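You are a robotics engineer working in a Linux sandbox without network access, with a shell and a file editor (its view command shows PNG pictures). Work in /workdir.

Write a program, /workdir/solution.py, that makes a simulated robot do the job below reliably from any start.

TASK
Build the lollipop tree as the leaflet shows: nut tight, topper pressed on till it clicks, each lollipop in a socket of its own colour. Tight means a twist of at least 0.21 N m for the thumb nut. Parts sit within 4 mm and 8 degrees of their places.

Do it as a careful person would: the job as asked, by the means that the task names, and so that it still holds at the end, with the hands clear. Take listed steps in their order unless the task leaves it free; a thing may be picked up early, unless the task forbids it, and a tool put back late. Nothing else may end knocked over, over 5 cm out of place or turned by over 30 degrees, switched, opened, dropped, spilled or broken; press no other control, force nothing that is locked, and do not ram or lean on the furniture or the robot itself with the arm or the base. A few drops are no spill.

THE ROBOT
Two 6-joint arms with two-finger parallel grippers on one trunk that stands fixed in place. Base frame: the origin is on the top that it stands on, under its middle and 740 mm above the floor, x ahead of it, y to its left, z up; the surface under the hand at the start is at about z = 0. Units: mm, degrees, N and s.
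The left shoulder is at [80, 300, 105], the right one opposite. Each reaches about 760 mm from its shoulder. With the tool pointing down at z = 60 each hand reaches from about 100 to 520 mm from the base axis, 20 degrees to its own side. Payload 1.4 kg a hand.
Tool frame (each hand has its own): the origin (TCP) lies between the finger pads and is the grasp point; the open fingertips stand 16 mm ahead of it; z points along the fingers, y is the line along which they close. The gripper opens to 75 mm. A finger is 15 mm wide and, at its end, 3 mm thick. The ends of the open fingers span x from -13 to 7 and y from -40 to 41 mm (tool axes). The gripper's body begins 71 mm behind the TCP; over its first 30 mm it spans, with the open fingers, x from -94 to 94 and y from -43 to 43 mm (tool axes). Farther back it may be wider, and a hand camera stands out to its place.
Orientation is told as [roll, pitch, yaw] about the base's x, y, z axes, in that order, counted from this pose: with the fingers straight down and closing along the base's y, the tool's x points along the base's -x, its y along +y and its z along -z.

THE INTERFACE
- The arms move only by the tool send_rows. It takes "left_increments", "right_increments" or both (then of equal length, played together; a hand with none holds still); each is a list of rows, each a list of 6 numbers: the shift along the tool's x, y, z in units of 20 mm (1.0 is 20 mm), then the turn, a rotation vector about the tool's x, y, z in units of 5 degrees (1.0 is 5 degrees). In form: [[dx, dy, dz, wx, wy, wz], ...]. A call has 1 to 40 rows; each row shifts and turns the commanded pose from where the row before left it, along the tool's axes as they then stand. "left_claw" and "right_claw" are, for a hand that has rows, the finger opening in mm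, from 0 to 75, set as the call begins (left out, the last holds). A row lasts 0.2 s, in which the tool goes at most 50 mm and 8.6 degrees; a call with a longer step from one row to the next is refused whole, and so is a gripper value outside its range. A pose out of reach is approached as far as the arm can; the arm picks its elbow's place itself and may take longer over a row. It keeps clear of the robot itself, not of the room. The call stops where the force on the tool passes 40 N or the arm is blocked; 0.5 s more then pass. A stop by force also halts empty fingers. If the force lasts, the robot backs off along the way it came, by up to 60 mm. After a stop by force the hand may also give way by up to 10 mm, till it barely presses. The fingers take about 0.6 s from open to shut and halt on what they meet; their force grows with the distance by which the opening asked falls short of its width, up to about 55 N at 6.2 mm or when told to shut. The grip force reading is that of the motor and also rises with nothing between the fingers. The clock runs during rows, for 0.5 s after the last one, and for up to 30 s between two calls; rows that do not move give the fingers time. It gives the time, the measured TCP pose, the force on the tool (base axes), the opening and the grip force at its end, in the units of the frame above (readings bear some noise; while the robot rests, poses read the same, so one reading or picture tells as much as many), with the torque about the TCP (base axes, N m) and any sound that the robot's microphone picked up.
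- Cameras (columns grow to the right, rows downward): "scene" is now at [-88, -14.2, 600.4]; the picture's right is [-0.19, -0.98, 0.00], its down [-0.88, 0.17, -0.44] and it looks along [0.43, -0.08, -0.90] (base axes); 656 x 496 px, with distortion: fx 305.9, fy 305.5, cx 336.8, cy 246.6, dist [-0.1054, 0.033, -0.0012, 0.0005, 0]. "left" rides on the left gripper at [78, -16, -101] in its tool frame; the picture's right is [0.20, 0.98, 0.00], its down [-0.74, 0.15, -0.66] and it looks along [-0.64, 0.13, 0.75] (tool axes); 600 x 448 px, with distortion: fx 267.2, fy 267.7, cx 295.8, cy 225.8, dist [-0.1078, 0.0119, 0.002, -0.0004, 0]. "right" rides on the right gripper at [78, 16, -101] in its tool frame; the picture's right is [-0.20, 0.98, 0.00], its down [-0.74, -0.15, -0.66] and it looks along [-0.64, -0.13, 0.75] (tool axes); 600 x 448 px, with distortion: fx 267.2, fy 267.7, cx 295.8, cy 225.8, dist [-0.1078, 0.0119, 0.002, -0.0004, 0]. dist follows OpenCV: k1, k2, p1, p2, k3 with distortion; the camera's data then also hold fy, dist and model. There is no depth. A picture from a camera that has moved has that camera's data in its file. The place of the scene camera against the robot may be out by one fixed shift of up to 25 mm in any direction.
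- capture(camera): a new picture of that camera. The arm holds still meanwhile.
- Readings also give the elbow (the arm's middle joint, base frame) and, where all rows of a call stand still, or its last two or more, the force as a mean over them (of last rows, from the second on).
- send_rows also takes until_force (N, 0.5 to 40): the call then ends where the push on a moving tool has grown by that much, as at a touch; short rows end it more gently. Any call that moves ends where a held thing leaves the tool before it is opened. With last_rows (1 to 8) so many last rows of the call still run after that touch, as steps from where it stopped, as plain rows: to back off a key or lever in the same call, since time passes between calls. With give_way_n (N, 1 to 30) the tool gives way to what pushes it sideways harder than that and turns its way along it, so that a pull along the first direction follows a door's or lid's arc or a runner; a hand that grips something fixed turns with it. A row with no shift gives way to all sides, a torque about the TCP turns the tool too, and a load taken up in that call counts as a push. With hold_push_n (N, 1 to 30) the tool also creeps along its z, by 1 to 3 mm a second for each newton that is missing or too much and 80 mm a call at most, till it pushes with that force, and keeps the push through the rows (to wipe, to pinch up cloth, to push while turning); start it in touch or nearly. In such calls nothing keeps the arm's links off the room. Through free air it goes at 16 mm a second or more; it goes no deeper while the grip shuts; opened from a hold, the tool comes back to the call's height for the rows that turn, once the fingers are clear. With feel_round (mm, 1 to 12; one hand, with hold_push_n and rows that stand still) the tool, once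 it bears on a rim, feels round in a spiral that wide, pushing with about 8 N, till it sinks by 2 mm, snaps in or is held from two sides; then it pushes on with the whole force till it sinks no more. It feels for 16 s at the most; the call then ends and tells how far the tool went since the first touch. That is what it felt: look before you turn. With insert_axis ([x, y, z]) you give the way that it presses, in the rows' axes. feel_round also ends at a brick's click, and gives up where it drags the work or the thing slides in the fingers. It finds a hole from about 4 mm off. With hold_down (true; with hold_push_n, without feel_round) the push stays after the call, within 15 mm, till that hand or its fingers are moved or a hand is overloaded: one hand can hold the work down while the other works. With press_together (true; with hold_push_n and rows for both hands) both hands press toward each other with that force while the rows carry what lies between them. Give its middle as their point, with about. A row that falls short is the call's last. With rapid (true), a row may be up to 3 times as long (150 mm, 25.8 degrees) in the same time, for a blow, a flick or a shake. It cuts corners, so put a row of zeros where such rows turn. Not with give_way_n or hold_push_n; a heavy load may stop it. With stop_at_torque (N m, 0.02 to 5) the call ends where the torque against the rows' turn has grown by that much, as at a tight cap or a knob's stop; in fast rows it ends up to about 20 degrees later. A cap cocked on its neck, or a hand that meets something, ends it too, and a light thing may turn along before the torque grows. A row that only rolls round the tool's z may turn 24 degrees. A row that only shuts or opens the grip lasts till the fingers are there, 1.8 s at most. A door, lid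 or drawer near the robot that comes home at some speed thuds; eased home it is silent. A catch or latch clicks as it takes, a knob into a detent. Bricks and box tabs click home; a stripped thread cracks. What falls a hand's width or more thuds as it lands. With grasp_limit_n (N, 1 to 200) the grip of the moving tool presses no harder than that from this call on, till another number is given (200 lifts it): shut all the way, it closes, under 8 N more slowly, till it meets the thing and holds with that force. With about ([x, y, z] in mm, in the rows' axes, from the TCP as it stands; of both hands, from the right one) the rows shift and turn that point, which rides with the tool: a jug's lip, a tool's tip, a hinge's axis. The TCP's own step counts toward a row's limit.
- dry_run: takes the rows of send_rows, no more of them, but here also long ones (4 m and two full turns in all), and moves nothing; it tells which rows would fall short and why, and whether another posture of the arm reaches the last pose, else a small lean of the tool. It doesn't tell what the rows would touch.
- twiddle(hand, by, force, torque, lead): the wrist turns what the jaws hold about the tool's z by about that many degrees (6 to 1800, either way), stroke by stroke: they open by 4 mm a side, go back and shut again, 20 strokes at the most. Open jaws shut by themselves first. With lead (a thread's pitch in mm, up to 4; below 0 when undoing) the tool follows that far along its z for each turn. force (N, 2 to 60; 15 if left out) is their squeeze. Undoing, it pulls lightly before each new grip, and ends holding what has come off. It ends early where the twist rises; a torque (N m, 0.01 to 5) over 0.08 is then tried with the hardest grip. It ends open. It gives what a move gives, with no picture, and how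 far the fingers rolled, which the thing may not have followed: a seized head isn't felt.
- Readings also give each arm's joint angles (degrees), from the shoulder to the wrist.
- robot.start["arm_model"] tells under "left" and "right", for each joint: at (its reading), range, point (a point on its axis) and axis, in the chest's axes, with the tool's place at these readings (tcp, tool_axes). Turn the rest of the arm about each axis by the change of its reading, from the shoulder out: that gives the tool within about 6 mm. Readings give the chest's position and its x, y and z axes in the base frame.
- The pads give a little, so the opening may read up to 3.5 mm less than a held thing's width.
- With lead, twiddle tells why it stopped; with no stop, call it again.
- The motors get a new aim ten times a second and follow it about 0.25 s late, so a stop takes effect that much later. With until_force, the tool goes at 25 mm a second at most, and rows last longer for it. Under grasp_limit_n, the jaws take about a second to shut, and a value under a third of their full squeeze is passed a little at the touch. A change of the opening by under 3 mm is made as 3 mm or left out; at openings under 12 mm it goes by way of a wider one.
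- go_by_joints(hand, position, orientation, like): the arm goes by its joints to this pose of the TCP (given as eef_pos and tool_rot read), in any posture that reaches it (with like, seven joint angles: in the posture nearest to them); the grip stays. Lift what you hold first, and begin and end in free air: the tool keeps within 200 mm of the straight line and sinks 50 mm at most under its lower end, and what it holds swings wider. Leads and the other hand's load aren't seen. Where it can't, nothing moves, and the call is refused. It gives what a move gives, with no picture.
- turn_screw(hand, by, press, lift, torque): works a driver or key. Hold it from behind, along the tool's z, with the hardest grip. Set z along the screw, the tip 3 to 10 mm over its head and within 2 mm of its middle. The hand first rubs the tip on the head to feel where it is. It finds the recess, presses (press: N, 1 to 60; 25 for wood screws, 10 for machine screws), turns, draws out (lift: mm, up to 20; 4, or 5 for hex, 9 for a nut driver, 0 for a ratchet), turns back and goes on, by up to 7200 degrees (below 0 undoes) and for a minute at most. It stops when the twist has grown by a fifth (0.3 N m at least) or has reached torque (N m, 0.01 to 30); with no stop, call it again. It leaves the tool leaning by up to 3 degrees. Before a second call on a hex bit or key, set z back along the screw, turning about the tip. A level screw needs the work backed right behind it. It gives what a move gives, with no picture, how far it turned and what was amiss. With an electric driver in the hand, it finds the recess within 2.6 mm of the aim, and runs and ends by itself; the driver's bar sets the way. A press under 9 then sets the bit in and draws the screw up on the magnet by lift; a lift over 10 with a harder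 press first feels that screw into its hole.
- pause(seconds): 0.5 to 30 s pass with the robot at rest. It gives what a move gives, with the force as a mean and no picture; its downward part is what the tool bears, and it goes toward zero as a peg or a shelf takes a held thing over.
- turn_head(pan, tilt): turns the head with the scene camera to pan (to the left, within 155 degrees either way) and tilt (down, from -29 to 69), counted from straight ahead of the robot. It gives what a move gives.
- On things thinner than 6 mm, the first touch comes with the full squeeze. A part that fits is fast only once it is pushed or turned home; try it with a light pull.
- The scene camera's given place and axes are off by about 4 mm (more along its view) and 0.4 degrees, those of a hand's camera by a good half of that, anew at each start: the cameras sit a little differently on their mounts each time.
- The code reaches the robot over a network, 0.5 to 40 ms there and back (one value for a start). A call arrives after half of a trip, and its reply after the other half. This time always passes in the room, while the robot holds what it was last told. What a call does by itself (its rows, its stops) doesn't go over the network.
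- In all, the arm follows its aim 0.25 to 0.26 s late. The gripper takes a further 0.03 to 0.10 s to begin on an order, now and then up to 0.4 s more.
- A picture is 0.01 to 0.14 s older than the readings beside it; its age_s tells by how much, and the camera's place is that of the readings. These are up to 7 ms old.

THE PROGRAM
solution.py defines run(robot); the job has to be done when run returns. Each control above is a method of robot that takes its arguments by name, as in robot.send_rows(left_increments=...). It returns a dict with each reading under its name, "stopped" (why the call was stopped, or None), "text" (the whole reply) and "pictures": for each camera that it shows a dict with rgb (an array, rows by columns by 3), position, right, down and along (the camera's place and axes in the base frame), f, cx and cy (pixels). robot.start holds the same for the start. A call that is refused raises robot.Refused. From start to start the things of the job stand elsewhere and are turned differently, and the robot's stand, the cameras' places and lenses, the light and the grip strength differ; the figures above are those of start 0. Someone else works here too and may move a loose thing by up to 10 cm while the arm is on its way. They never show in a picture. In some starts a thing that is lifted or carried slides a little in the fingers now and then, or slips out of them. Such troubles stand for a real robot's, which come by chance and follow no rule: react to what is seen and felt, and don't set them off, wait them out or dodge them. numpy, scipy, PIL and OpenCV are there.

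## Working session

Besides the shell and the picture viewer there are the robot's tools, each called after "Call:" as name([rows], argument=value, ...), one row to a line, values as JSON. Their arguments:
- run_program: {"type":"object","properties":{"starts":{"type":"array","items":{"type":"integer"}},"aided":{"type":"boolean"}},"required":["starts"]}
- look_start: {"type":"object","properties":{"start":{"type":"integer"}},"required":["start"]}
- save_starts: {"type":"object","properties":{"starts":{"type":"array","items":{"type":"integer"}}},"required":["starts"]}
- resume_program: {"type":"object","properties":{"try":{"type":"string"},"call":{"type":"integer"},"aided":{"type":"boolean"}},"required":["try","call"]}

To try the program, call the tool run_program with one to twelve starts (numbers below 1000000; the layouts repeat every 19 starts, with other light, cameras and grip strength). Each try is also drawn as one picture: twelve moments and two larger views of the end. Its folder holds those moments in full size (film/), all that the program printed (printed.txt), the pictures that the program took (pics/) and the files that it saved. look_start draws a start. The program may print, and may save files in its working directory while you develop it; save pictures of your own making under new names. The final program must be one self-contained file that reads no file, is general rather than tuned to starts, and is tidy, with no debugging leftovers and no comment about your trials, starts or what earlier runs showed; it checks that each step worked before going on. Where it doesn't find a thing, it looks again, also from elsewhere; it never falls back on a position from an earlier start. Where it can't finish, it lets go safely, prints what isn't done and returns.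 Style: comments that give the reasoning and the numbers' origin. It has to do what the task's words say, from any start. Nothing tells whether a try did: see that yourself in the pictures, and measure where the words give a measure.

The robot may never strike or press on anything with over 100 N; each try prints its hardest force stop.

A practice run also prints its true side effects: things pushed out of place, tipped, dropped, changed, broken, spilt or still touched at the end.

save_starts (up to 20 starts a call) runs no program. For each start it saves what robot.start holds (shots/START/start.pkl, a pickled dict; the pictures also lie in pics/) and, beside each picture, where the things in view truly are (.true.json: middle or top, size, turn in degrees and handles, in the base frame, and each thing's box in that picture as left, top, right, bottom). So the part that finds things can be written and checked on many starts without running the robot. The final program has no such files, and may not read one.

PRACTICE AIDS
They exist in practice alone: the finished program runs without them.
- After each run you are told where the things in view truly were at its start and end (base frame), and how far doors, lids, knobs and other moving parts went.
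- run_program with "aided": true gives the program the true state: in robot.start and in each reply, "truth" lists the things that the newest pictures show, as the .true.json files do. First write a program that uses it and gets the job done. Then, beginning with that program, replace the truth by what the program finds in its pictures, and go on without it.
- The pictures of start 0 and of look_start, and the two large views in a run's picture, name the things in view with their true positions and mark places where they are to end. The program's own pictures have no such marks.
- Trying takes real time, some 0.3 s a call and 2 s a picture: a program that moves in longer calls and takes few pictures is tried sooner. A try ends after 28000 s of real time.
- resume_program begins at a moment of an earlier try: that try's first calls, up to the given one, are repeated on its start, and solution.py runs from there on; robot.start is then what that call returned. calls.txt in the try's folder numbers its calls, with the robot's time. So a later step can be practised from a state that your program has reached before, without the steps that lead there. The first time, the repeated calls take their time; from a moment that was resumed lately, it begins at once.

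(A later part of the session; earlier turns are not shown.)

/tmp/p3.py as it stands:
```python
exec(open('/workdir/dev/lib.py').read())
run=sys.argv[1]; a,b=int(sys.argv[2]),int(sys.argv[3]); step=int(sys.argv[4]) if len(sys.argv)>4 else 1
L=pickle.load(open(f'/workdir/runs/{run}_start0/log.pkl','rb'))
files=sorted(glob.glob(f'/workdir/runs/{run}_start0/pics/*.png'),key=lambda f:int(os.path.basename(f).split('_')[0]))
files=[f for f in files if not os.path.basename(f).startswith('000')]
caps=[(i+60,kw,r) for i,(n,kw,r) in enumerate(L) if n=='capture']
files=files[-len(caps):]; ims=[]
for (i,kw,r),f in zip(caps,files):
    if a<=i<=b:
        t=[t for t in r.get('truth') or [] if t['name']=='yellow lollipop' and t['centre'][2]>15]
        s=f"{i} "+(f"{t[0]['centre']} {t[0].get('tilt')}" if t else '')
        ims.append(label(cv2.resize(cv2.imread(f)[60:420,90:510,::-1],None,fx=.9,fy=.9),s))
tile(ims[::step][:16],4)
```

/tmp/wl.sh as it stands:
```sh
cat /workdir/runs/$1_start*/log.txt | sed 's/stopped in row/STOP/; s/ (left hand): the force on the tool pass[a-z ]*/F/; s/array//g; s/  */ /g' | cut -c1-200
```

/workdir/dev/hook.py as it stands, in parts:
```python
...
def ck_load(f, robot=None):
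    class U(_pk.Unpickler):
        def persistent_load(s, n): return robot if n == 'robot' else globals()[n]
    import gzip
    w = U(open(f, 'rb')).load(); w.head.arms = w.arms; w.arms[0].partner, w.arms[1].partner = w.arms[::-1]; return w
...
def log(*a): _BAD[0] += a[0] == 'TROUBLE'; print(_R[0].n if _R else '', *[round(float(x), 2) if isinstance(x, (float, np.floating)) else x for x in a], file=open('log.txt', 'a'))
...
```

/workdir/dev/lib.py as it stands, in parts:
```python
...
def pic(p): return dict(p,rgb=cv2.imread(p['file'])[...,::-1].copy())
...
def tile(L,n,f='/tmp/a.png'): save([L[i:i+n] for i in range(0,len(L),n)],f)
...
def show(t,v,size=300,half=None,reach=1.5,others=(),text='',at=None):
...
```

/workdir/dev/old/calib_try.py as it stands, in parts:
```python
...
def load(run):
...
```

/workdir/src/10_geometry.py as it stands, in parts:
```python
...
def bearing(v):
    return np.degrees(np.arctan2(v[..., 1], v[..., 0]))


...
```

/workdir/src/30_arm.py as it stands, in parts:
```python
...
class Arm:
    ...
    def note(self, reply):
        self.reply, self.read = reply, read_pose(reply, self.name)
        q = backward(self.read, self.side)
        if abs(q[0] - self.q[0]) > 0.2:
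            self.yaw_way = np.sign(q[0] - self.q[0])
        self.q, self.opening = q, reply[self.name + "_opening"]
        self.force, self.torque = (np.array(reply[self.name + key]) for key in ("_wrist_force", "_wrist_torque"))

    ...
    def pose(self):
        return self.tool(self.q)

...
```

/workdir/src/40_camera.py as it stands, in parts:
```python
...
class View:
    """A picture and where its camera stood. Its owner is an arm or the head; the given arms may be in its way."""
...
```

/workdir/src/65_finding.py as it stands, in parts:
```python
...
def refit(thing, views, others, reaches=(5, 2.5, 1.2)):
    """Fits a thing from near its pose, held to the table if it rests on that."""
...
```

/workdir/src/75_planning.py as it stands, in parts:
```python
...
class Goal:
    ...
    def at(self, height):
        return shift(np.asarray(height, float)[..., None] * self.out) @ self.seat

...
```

Call:
resume_program(try="023_start0", call=60, aided=true)

```text
start 0: the program ran to its end; ended at 152 s after 45 calls; force stops 4, the hardest at 40 N; side effects: lt pop is still touched; picture: runs/057_start0/film.png
truly, at the start (base frame, mm): short sleeve middle [485.0, 202.0, 11.0], turned -13.0 degrees; long sleeve middle [312.0, 422.0, 23.0], turned -7.0 degrees; large tier middle [325.0, 115.0, 15.0], turned -89.0 degrees; small tier middle [324.0, -253.0, 15.0], turned 13.0 degrees; red lollipop middle [141.0, -32.0, 9.0], turned 76.0 degrees; yellow lollipop middle [273.0, -493.0, 9.0], turned 78.0 degrees; red lollipop middle [259.0, -555.0, 9.0], turned 91.0 degrees; yellow lollipop middle [348.0, 326.0, 51.0], turned 108.0 degrees; red lollipop middle [180.0, -387.0, 9.0], turned 151.0 degrees; yellow lollipop middle [453.0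, -32.0, 9.0], turned -5.0 degrees; red lollipop middle [167.0, 216.0, 9.0], turned -56.0 degrees; yellow lollipop middle [495.0, 290.0, 9.0], turned 19.0 degrees; green lollipop middle [130.0, -134.0, 9.0], turned -158.0 degrees; purple lollipop middle [82.0, 62.0, 9.0], turned 15.0 degrees; orange lollipop middle [112.0, -498.0, 9.0], turned -120.0 degrees; green lollipop middle [424.0, 395.0, 9.0], turned -146.0 degrees
truly, at the end (base frame, mm): short sleeve middle [485.0, 202.0, 11.0], turned -13.0 degrees; long sleeve middle [312.0, 422.0, 23.0], turned -7.0 degrees; large tier middle [325.0, 115.0, 15.0], turned -89.0 degrees; small tier middle [324.0, -253.0, 15.0], turned 13.0 degrees; red lollipop middle [141.0, -32.0, 9.0], turned 76.0 degrees; yellow lollipop middle [273.0, -493.0, 9.0], turned 78.0 degrees; red lollipop middle [259.0, -555.0, 9.0], turned 91.0 degrees; yellow lollipop middle [326.0, 327.0, 64.0], turned 101.0 degrees; red lollipop middle [180.0, -387.0, 9.0], turned 151.0 degrees; yellow lollipop middle [453.0, -32.0, 9.0], turned -5.0 degrees; red lollipop middle [167.0, 216.0, 9.0], turned -56.0 degrees; yellow lollipop middle [495.0, 290.0, 9.0], turned 19.0 degrees; green lollipop middle [130.0, -134.0, 9.0], turned -158.0 degrees; purple lollipop middle [82.0, 62.0, 9.0], turned 15.0 degrees; orange lollipop middle [112.0, -498.0, 9.0], turned -120.0 degrees; green lollipop middle [424.0, 395.0, 9.0], turned -146.0 degrees
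```

```bash
cd /workdir; bash /tmp/wl.sh 057; python /tmp/p3.py 057 74 130 1
```

```text
63 seen 0.41 [343. 329.4 83.8] [ -0.3 -1.5 -57. ]
69 down None [ 1.8 2.8 -1.4] 0.9 [-0.5 -0.9 12.2] 36.0 (([348., 326., 51.]), 109.0, 0) 6.1
71 shut None [ 1.7 5.8 -1.7] 1.7 [-1.7 -1.4 10.1] 3.0 (([346., 327., 51.]), 111.0, 1) 6.11
73 lever None [ 0.9 4.8 -1.2] 5.4 [ 1.7 -0.4 13.3] 2.7 (([345., 328., 51.]), 117.0, 3) 6.16
75 lever STOP 4F[-1.8 1.8 3. ] 8.9 [ 0.6 0.9 -0.1] 2.7 (([342., 327., 52.]), 116.0, 8) 7.54
77 lever STOP 9F[-3.7 2.7 3.8] 13.3 [ 0.5 -0.3 -0.9] 2.7 (([339., 329., 52.]), 130.0, 17) 9.06
79 lever STOP 5F[-0.7 6.1 2.9] 15.9 [-0.6 -0.7 -2.1] 3.0 (([341., 332., 49.]), 126.0, 20) 6.81
81 lever None [-2.2 0.2 1. ] 22.6 [-0.2 1.3 16.2] 2.7 (([337., 325., 48.]), 130.0, 29) 8.73
83 lever None [-3. -1.1 0.5] 26.9 [ 1.1 0.9 15.4] 2.7 (([335., 324., 48.]), 132.0, 32) 9.92
85 lever STOP 5F[ -7.7 -13.7 10.6] 30.2 [-0.5 0.9 4.1] 2.7 (([328., 314., 58.]), 128.0, 33) 20.34
87 lever None [-7.4 -0.2 0.3] 35.8 [-2.4 1.9 19.9] 2.1 (([328., 326., 51.]), 122.0, 46) 19.81
89 lever None [-6.4 2.7 0.1] 40.4 [ 0.3 0.6 21. ] 2.1 (([327., 329., 50.]), 122.0, 50) 21.14
91 lever None [-6.7 -4. -0.5] 44.8 [-0.7 -1.2 18.3] 2.1 (([325., 323., 49.]), 121.0, 54) 22.61
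93 lever None [-5.8 -6.8 -0.3] 50.1 [-4.4 -0.6 16.9] 1.8 (([324., 319., 48.]), 111.0, 63) 27.62
95 lever None [-6.2 -7.1 -0.5] 54.8 [-6. -0.8 19.4] 1.8 (([322., 319., 48.]), 109.0, 69) 31.91
97 lever None [-6.5 -7.9 -1. ] 59.4 [-7.6 -0.8 21.5] 1.8 (([320., 319., 48.]), 107.0, 74) 35.62
99 lever None [-1.9 -6.7 -0.4] 65.2 [-5.5 -0.4 19.2] 1.8 (([323., 319., 47.]), 103.0, 81) 39.98
101 lever None [-1.8 -7.1 -0.3] 65.2 [-4.6 -0.5 17.9] 1.8 (([323., 319., 47.]), 103.0, 81) 39.98
103 lift None [ 0.8 -2.7 3.3] 65.4 [-1. -1. -0.1] 1.8 (([326., 325., 48.]), 101.0, 83) 42.53
105 lift None [ 1.1 -1.4 20. ] 65.3 [ 0.9 1.3 -0.7] 1.8 (([326., 327., 64.]), 101.0, 83) 58.53
```

View /tmp/a.png

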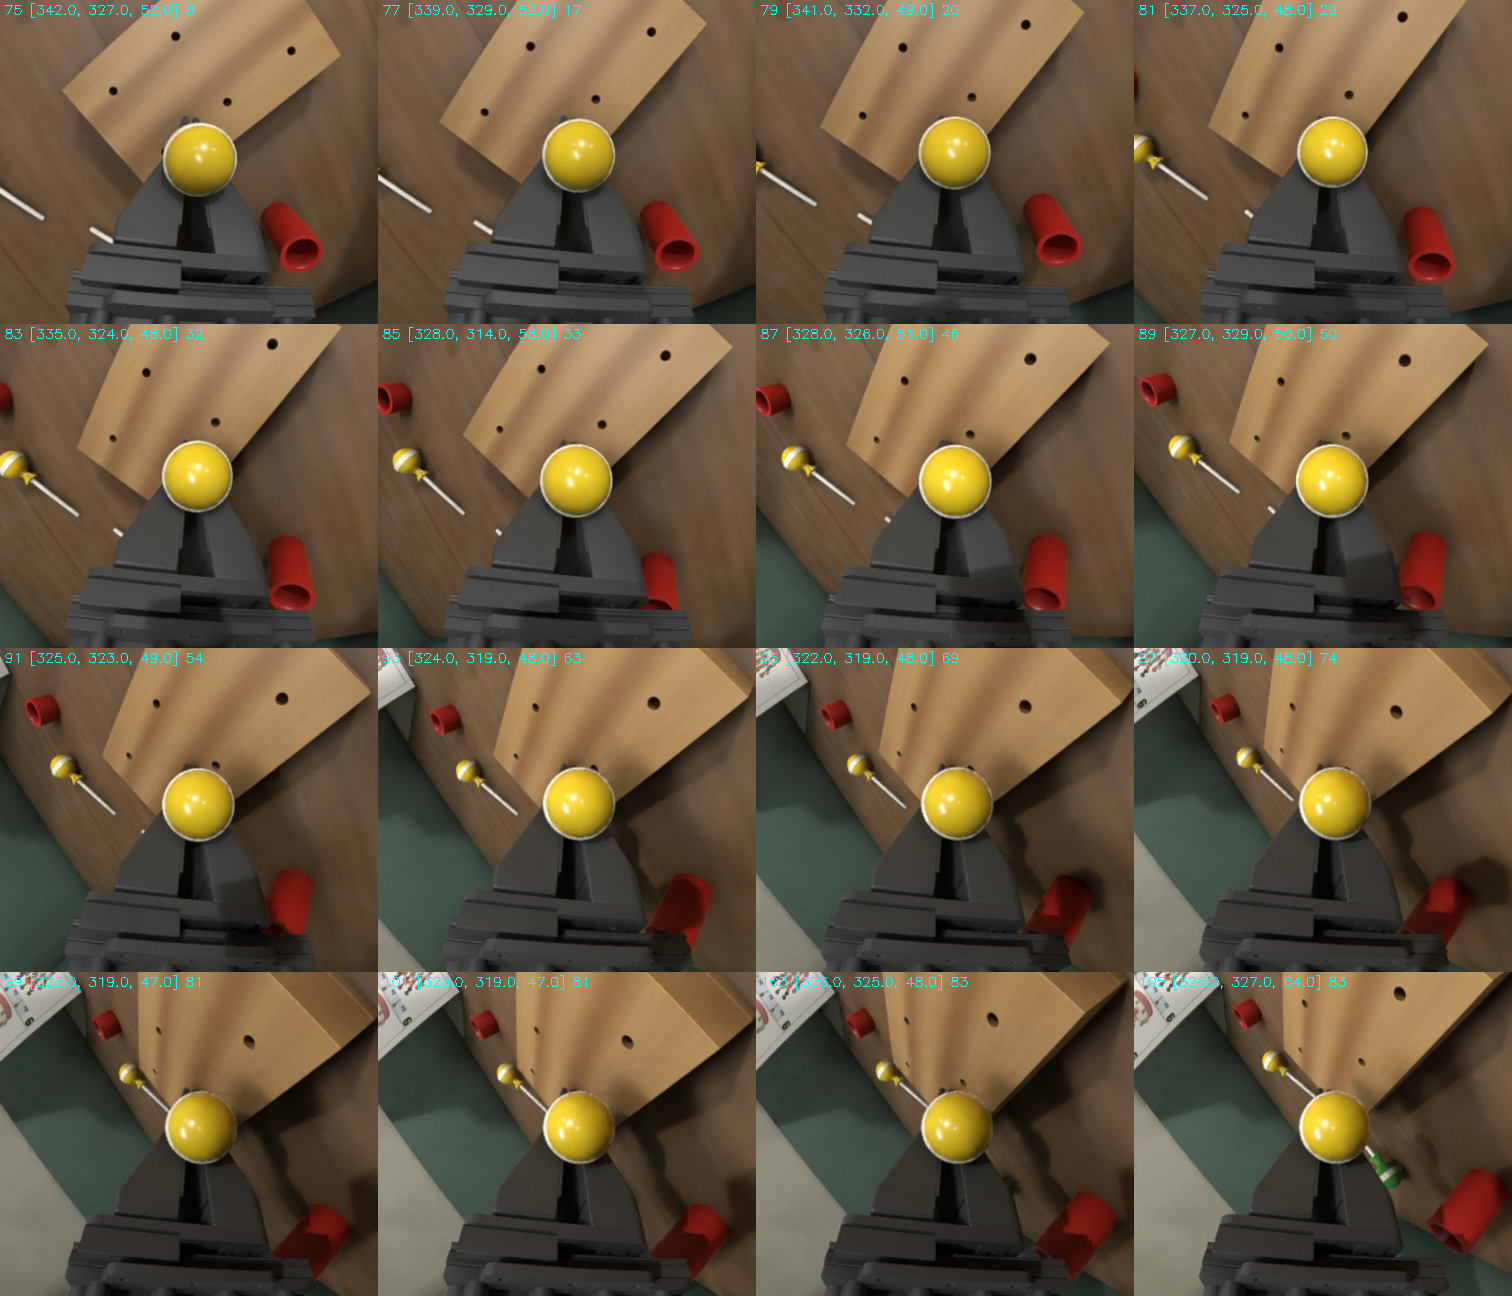

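```bash
cd /workdir; cat src/60_fitting.py; sed -n 80,140p dev/lib.py
```

```text
# ----------------------------------------------------------------------------------------------
# Laying a thing's shape over pictures
# ----------------------------------------------------------------------------------------------

# Each colour as a stretch in the plane of log(red / green) and log(green / blue), from its look in
# glare to its look in shade, and half the stretch's width. Lights and cameras shift it by 0.06.
COLOURS = {"red": ((0.65, 0.02), (1.6, 0.3), 0.24), "orange": ((0.68, 0.7), (0.72, 1.6), 0.2),
           "yellow": ((0.15, 0.85), (0.2, 1.9), 0.2), "brass": ((0.26, 0.9), (0.42, 1.7), 0.24),
           "green": ((-0.45, 0.55), (-0.8, 1.05), 0.24), "purple": ((0.25, -0.35), (0.6, -0.9), 0.2),
           "pink": ((0.5, -0.24), (0.85, -0.26), 0.18), "wood": ((0.16, 0.18), (0.34, 0.42), 0.12),
           "white": ((0.0, 0.0), (0.06, 0.1), 0.17), "pine": ((0.26, 0.42), (0.45, 0.65), 0.13)}


def tint(rgb):
    logs = np.log(rgb.astype(np.float32) + 6)  # the 6 keeps the grain of dark pixels from counting as colour
    return logs[..., 0] - logs[..., 1], logs[..., 1] - logs[..., 2]


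def likeness(tints, colour):
    """From 0 to 1, how well tints match a colour."""
    (a, b), (far_a, far_b), width = COLOURS[colour]
    a, b, da, db = tints[0] - a, tints[1] - b, far_a - a, far_b - b
    along = np.clip((a * da + b * db) / (da * da + db * db), 0, 1)
    return np.clip(2 - 1.5 * np.hypot(a - along * da, b - along * db) / width, 0, 1)


def contrast(inside, outside, colour):
    """From 0 to 1, how much two colours look like the two sides of the edge of a thing of this colour."""
    if colour == "steel":  # it has any look but that of the red base behind it
        return contrast(outside, inside, "red")
    own = likeness(tint(inside), colour)
    if colour in ("white", "pine"):  # pale things differ from the table more in brightness than in tint
        channel = 2 if colour == "white" else 1
        return own * np.clip(np.log((inside[..., channel] + 6) / (outside[..., channel] + 6)) / 0.3, 0, 1)
    return np.clip(own - likeness(tint(outside), colour), 0, 1)


def outline(solid, eye, spacing):
    """Points on a solid's outline as seen from the eye, with outward directions; in the thing's frame."""
    middle = solid.pose[:3, 3]
    ahead, distance = unit(middle - eye), norm(middle - eye)
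    across = np.array(square_to(ahead))
    if solid.corners is None:
        n = max(12, int(2 * np.pi * solid.skin / spacing))
        out, lean = ring(1, 0, n)[:, :2] @ across, solid.skin / distance
        return middle + solid.skin * (out * np.sqrt(1 - lean**2) - ahead * lean), out
    rays = solid.corners - eye
    flat = rays @ across.T / np.maximum(rays @ ahead, 1)[:, None] * distance
    hull = cv2.convexHull(flat.astype(np.float32), returnPoints=False)[:, 0]
    hull = np.r_[hull, hull[0]]
    length = np.r_[0, np.cumsum(norm(np.diff(flat[hull], axis=0)))]
    n = int(np.clip(length[-1] / spacing, 12, 70))
    where = np.interp((np.arange(n) + 0.5) / n * length[-1], length, np.arange(len(hull)))
    a, b = solid.corners[hull[where.astype(int)]], solid.corners[hull[where.astype(int) + 1]]
    points = a + (b - a) * (where % 1)[:, None]
    out = unit(np.cross(b - a, points - eye))
    return points, out * np.sign(np.sum(out * (points - middle), 1))[:, None]


def hidden(points, view, things):
    """For each point, whether one of the things stands between it and the camera.

    The camera's own hand is in view.free, and the trunk's padded shape is too generous to tell by.
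    """
    rays = view.eye - points
    steps = np.r_[1.5:20:2.5, 20:70:5, 70:norm(rays).max():9]
    way = points[:, None] + unit(rays)[:, None] * np.minimum(steps, norm(rays)[:, None])[..., None]
    low, high, covered = way.min((0, 1)), way.max((0, 1)), np.zeros(len(points), bool)
    for thing in [*things, *view.links]:
        a, b = thing.bounds()
        if thing.name not in (view.owner.name, "trunk") and (a < high).all() and (b > low).all():
            near = np.nonzero(((way > a) & (way < b)).all(-1))
            covered[near[0][thing.distance(way[near]) < -0.2]] = True
    return covered


class Edges:
    """A thing's outline in one view, and where the picture shows an edge near each point of it."""

    def __init__(self, thing, view, reach, others):
        self.view, eye = view, carry(inverse(thing.pose), [view.eye])[0]
        scale = view.scale(thing.place)
        pieces = [(k, *outline(solid, eye, max(1.5, 2.5 / scale))) for k, solid in enumerate(thing.solids) if solid.colour]
        solid = np.concatenate([np.full(len(points), k) for k, points, _ in pieces])
        points, out = (np.concatenate([piece[k] for piece in pieces]) for k in (1, 2))
        placed, beside = carry(thing.pose, points), carry(thing.pose, points + 0.5 * out)
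        shown = view.sees(placed)
        if shown.any():
            shown[shown] = ~hidden(beside[shown], view, [thing, *others])
        self.solid, self.points = solid[shown], points[shown]
        pixels = view.pixels(placed[shown])
        tangent = unit(view.pixels(placed + np.cross(beside - placed, unit(placed - view.eye)))[shown] - pixels)
        self.normal = tangent[:, ::-1] * [1, -1]
        self.normal *= np.sign(np.sum(self.normal * (view.pixels(beside[shown]) - pixels), 1))[:, None]
        self.pixels, self.strength = pixels, np.zeros(len(pixels))
        if len(pixels):
            self.search(thing, max(1.5, reach * scale), scale)

    def search(self, thing, reach, scale):
        """Colours are read every half pixel across the outline, and compared 2 px to either side."""
        n = int(np.ceil(2 * reach))
        offsets = np.arange(-n - 4, n + 5) / 2
        across = self.pixels[:, None] + self.normal[:, None] * offsets[:, None]
        rgb, free = sample(self.view.rgb, across).astype(np.float32), sample(self.view.free, across, False)
        inside, outside, score = rgb[:, :-8].copy(), rgb[:, 8:], np.zeros((len(rgb), 2 * n + 1))
        for k in np.unique(self.solid):
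            solid, mine = thing.solids[k], self.solid == k
            if solid.corners is not None and solid.radius and solid.radius * scale < 2.5:
                inside[mine] = rgb[mine, 2:-6]  # a thin rod is narrower than that
            score[mine] = contrast(inside[mine], outside[mine], solid.colour)
        # The edge lies where the colour changes fastest from the inner one to the outer one.
        slope = np.sum((rgb[:, 3:-5] - rgb[:, 5:-3]) * unit(inside - outside), -1)
        score *= free[:, :-8] * free[:, 8:]
        best = (score * np.sqrt(np.maximum(slope, 0)) / (1 + (offsets[4:-4] / reach) ** 2 / 2)).argmax(1)
        rows = np.arange(len(rgb))
        way = unit(inside[rows, best] - outside[rows, best])
        near = best[:, None] + np.arange(1, 8)
        drop = np.maximum(-np.diff(np.sum(rgb[rows[:, None], near] * way[:, None], -1)), 0) ** 2 + 1e-6
        found = np.sum(drop * (offsets[near[:, :-1]] + 0.25), 1) / drop.sum(1)
        self.pixels = self.pixels + self.normal * found[:, None]
        self.strength = score[rows, best] * np.clip(slope[rows, best] / 6, 0, 1)

    def misses(self, pose):
        return np.sum((self.view.pixels(carry(pose, self.points)) - self.pixels) * self.normal, 1)


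class Fit:
    """The pose at which a thing's outline best meets the edges in some views.

    spread tells how far the present pose may be out: mm along and degrees about the given axes,
    through the thing's origin. share is, for each solid, the part of its visible outline that was
    found, and count the number of outline points that it rests on.
    """

    def __init__(self, thing, views, spread, reaches=(5, 2.5, 1.2), others=(), axes=np.eye(4)):
        about = shift(thing.place) @ frame(np.zeros(3), axes[:3, 2], axes[:3, 0])
        rest, spread, x = inverse(about) @ thing.pose, np.array(spread, float), np.zeros(6)

        def posed(x):
            return about @ pose_of(x * spread) @ rest

        for reach in reaches:
            edges = [Edges(thing.at(posed(x)), view, reach, others) for view in views]

            def misses(x):
                pose = posed(x)
                return np.concatenate([np.zeros(0)] + [e.misses(pose) for e in edges])

            strength = np.concatenate([np.zeros(0)] + [e.strength for e in edges])
            # Neighbouring points share their errors, so a view counts as 25 of them at the most.
            weight = np.concatenate([np.zeros(0)] + [e.strength * min(1, 5 / np.sqrt(e.strength.sum() + 1)) for e in edges])
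            wide = np.concatenate([np.zeros(0)] + [np.full(len(e.points), reach * e.view.scale(thing.place)) for e in edges])
            for narrowing in (0.6, 0.35, 0.2):
                tolerance = np.maximum(0.5, wide * narrowing)
                trust = weight / tolerance / np.sqrt(1 + (misses(x) / tolerance) ** 2)
                x, covariance = least_squares(lambda x: np.r_[trust * misses(x), x], x, 1)
        self.pose, self.doubt = posed(x), np.sqrt(np.diag(covariance)) * spread
        solid = np.concatenate([np.zeros(0, int)] + [e.solid for e in edges])
        self.count = np.bincount(solid, minlength=len(thing.solids))
        met = (strength > 0.3) & (np.abs(misses(x)) < np.maximum(1.0, 0.6 * wide))
        self.share = np.bincount(solid, met, len(thing.solids)) / np.maximum(self.count, 1)
        self.quality, self.edges = met.sum() / max(len(met), 1), edges
            if i>=a: V[i]=View(pic(r['pictures'][c]),w.head if c=='scene' else w.arms[c=='right'],w.arms if c=='scene' else [w.arms[c=='right']])
        elif n=='send_rows': w.arms['right_increments' in kw].note(r)
    return V
SURVEYS={0:'023_start0',**{k:f'030_start{k}' for k in range(1,11)},**{k:f'031_start{k}' for k in (3,6,7,9,11,12,13,14,15,16,17,18)}}
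def surveyed(k):
    run=SURVEYS[k]; f=sorted(glob.glob(f'/workdir/runs/{run}/ck_*_survey.pkl'))[0]; w=ck_load(f)
    return w,list(replay(run,w,1,int(f.split('ck_')[1].split('_')[0])+1).values())
def draw(im,t,x1,y1,s,col=(0,255,255)):
    for so in t.solids:
        P=carry(t.pose,so.corners if so.corners is not None else ring(so.skin,0)+so.pose[:3,3]); P=np.c_[(y1-P[:,1])*s,(x1-P[:,0])*s]
        cv2.polylines(im,[cv2.convexHull(P.round().astype(np.int32))],True,col,1)
```

```bash
cd /workdir; grep -n "^def refit" -A28 src/65_finding.py; grep -n "^def belief" -A22 src/65_finding.py; cat > /tmp/p4.py <<'E'
exec(open('/workdir/dev/lib.py').read())
def views_of(run):
    w=ck_load('/workdir/runs/023_start0/ck_60_survey.pkl')
    L=pickle.load(open(f'/workdir/runs/{run}_start0/log.pkl','rb'))
    files=sorted(glob.glob(f'/workdir/runs/{run}_start0/pics/*.png'),key=lambda f:int(os.path.basename(f).split('_')[0]))
    n=sum(x[0]=='capture' for x in L); files=files[-n:]; V={}
    for i,(n,kw,r) in list(enumerate(L))[1:]:
        if n=='capture':
            c=kw['camera']; p=dict(r['pictures'][c],file=files.pop(0))
            if c!='scene': V[i+60]=View(pic(p),w.arms[c=='right'],[w.arms[c=='right']])
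        elif n=='send_rows': w.arms['right_increments' in kw].note(r)
    return w,V
if __name__=='__main__':
  ims=[]
  for run,calls in (('057',(63,101,103,105)),('053',(102,104)),('055',(99,)),('051',(115,))):
    w,V=views_of(run); rk=[t for t in w.things if t.name=='144 mm rack'][0]
    for c in calls:
        c=min(V,key=lambda k:abs(k-c)); f=refit(rk,[V[c]],[],(30,16,8,4,2)); print(run,c,round(f.quality,2),f.count,f.pose[:3,3],round(bearing(f.pose[:3,0])))
        ims.append(show(rk.at(f.pose),V[c],400,text=f'{run} {c}',reach=2))
  tile(ims,4)
E
python /tmp/p4.py
```

```text
256:def refit(thing, views, others, reaches=(5, 2.5, 1.2)):
257-    """Fits a thing from near its pose, held to the table if it rests on that."""
258-    if not rests(thing):
259-        fit = Fit(thing, views, (4, 4, 2, 3, 3, 5), reaches, others)
260-        if not rests(thing.at(fit.pose)):
261-            return fit
262-        thing = thing.at(fit.pose)
263-    return Fit(thing.at(laid_flat(thing)), views, RESTING, reaches, others)
264-
265-
266-def belief(thing, fit):
267-    """From 0 to 1. A ball alone doesn't make a lollipop, nor a white disc a tier."""
268-    if fit.count.sum() < 12:
269-        return 0.0
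270-    if thing.kind in STALKED:
271-        # The white band takes a fifth of the ball's outline. A few points alone match many things.
272-        shown = min(1, fit.count[0] / 20) * min(1, fit.count[-1] / 12)
273-        return np.sqrt(min(1, fit.share[0] / 0.8) * fit.share[-1] * shown)
274-    if "tier" in thing.kind:
275-        return np.average(fit.share[2:], weights=fit.count[2:] + 1e-3)
276-    return fit.quality
277-
278-
279-def turn_by_hole(tier, views):
280-    """The large tier's sockets repeat every 90 degrees; the dark slot in its hub tells which turn is the true one."""
281-    spots = carry(tier.pose, heading(np.arange(0, 360, 90)) * 6.5 + HEIGHTS[tier.kind] * Z)  # the slot is 16 by 10
282-    light = sum(np.log(view.colours(spots) + 6).sum(1) * view.scale(tier.place) ** 2 for view in views if view.sees(spots).all())
283-    return tier.at(tier.pose @ turn(2, 90 * (tier.kind == "large tier" and np.sum(light * np.array([1, -1, 1, -1])) > 0)))
284-
266:def belief(thing, fit):
267-    """From 0 to 1. A ball alone doesn't make a lollipop, nor a white disc a tier."""
268-    if fit.count.sum() < 12:
269-        return 0.0
270-    if thing.kind in STALKED:
271-        # The white band takes a fifth of the ball's outline. A few points alone match many things.
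272-        shown = min(1, fit.count[0] / 20) * min(1, fit.count[-1] / 12)
273-        return np.sqrt(min(1, fit.share[0] / 0.8) * fit.share[-1] * shown)
274-    if "tier" in thing.kind:
275-        return np.average(fit.share[2:], weights=fit.count[2:] + 1e-3)
276-    return fit.quality
277-
278-
279-def turn_by_hole(tier, views):
280-    """The large tier's sockets repeat every 90 degrees; the dark slot in its hub tells which turn is the true one."""
281-    spots = carry(tier.pose, heading(np.arange(0, 360, 90)) * 6.5 + HEIGHTS[tier.kind] * Z)  # the slot is 16 by 10
282-    light = sum(np.log(view.colours(spots) + 6).sum(1) * view.scale(tier.place) ** 2 for view in views if view.sees(spots).all())
283-    return tier.at(tier.pose @ turn(2, 90 * (tier.kind == "large tier" and np.sum(light * np.array([1, -1, 1, -1])) > 0)))
284-
285-
286-def spot_large(thing, views, known, allowed):
287-    """How well the base, a tier, a rack or the leaflet shows from above, and its pose there.
288-
057 63 0.67 [66] [309.49 299.14   0.3 ] 6
057 101 0.58 [45] [322.18 299.53  -0.09] 19
057 103 0.82 [44] [325.29 291.85  -0.28] 18
057 105 0.88 [42] [325.43 289.72  -0.38] 19
053 102 0.09 [65] [312.98 292.98  -0.07] -1
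053 104 0.11 [62] [311.31 307.2    0.08] 6
055 99 0.07 [54] [313.79 297.94   0.01] 6
051 115 0.16 [50] [302.79 288.85  -0.06] 10
```

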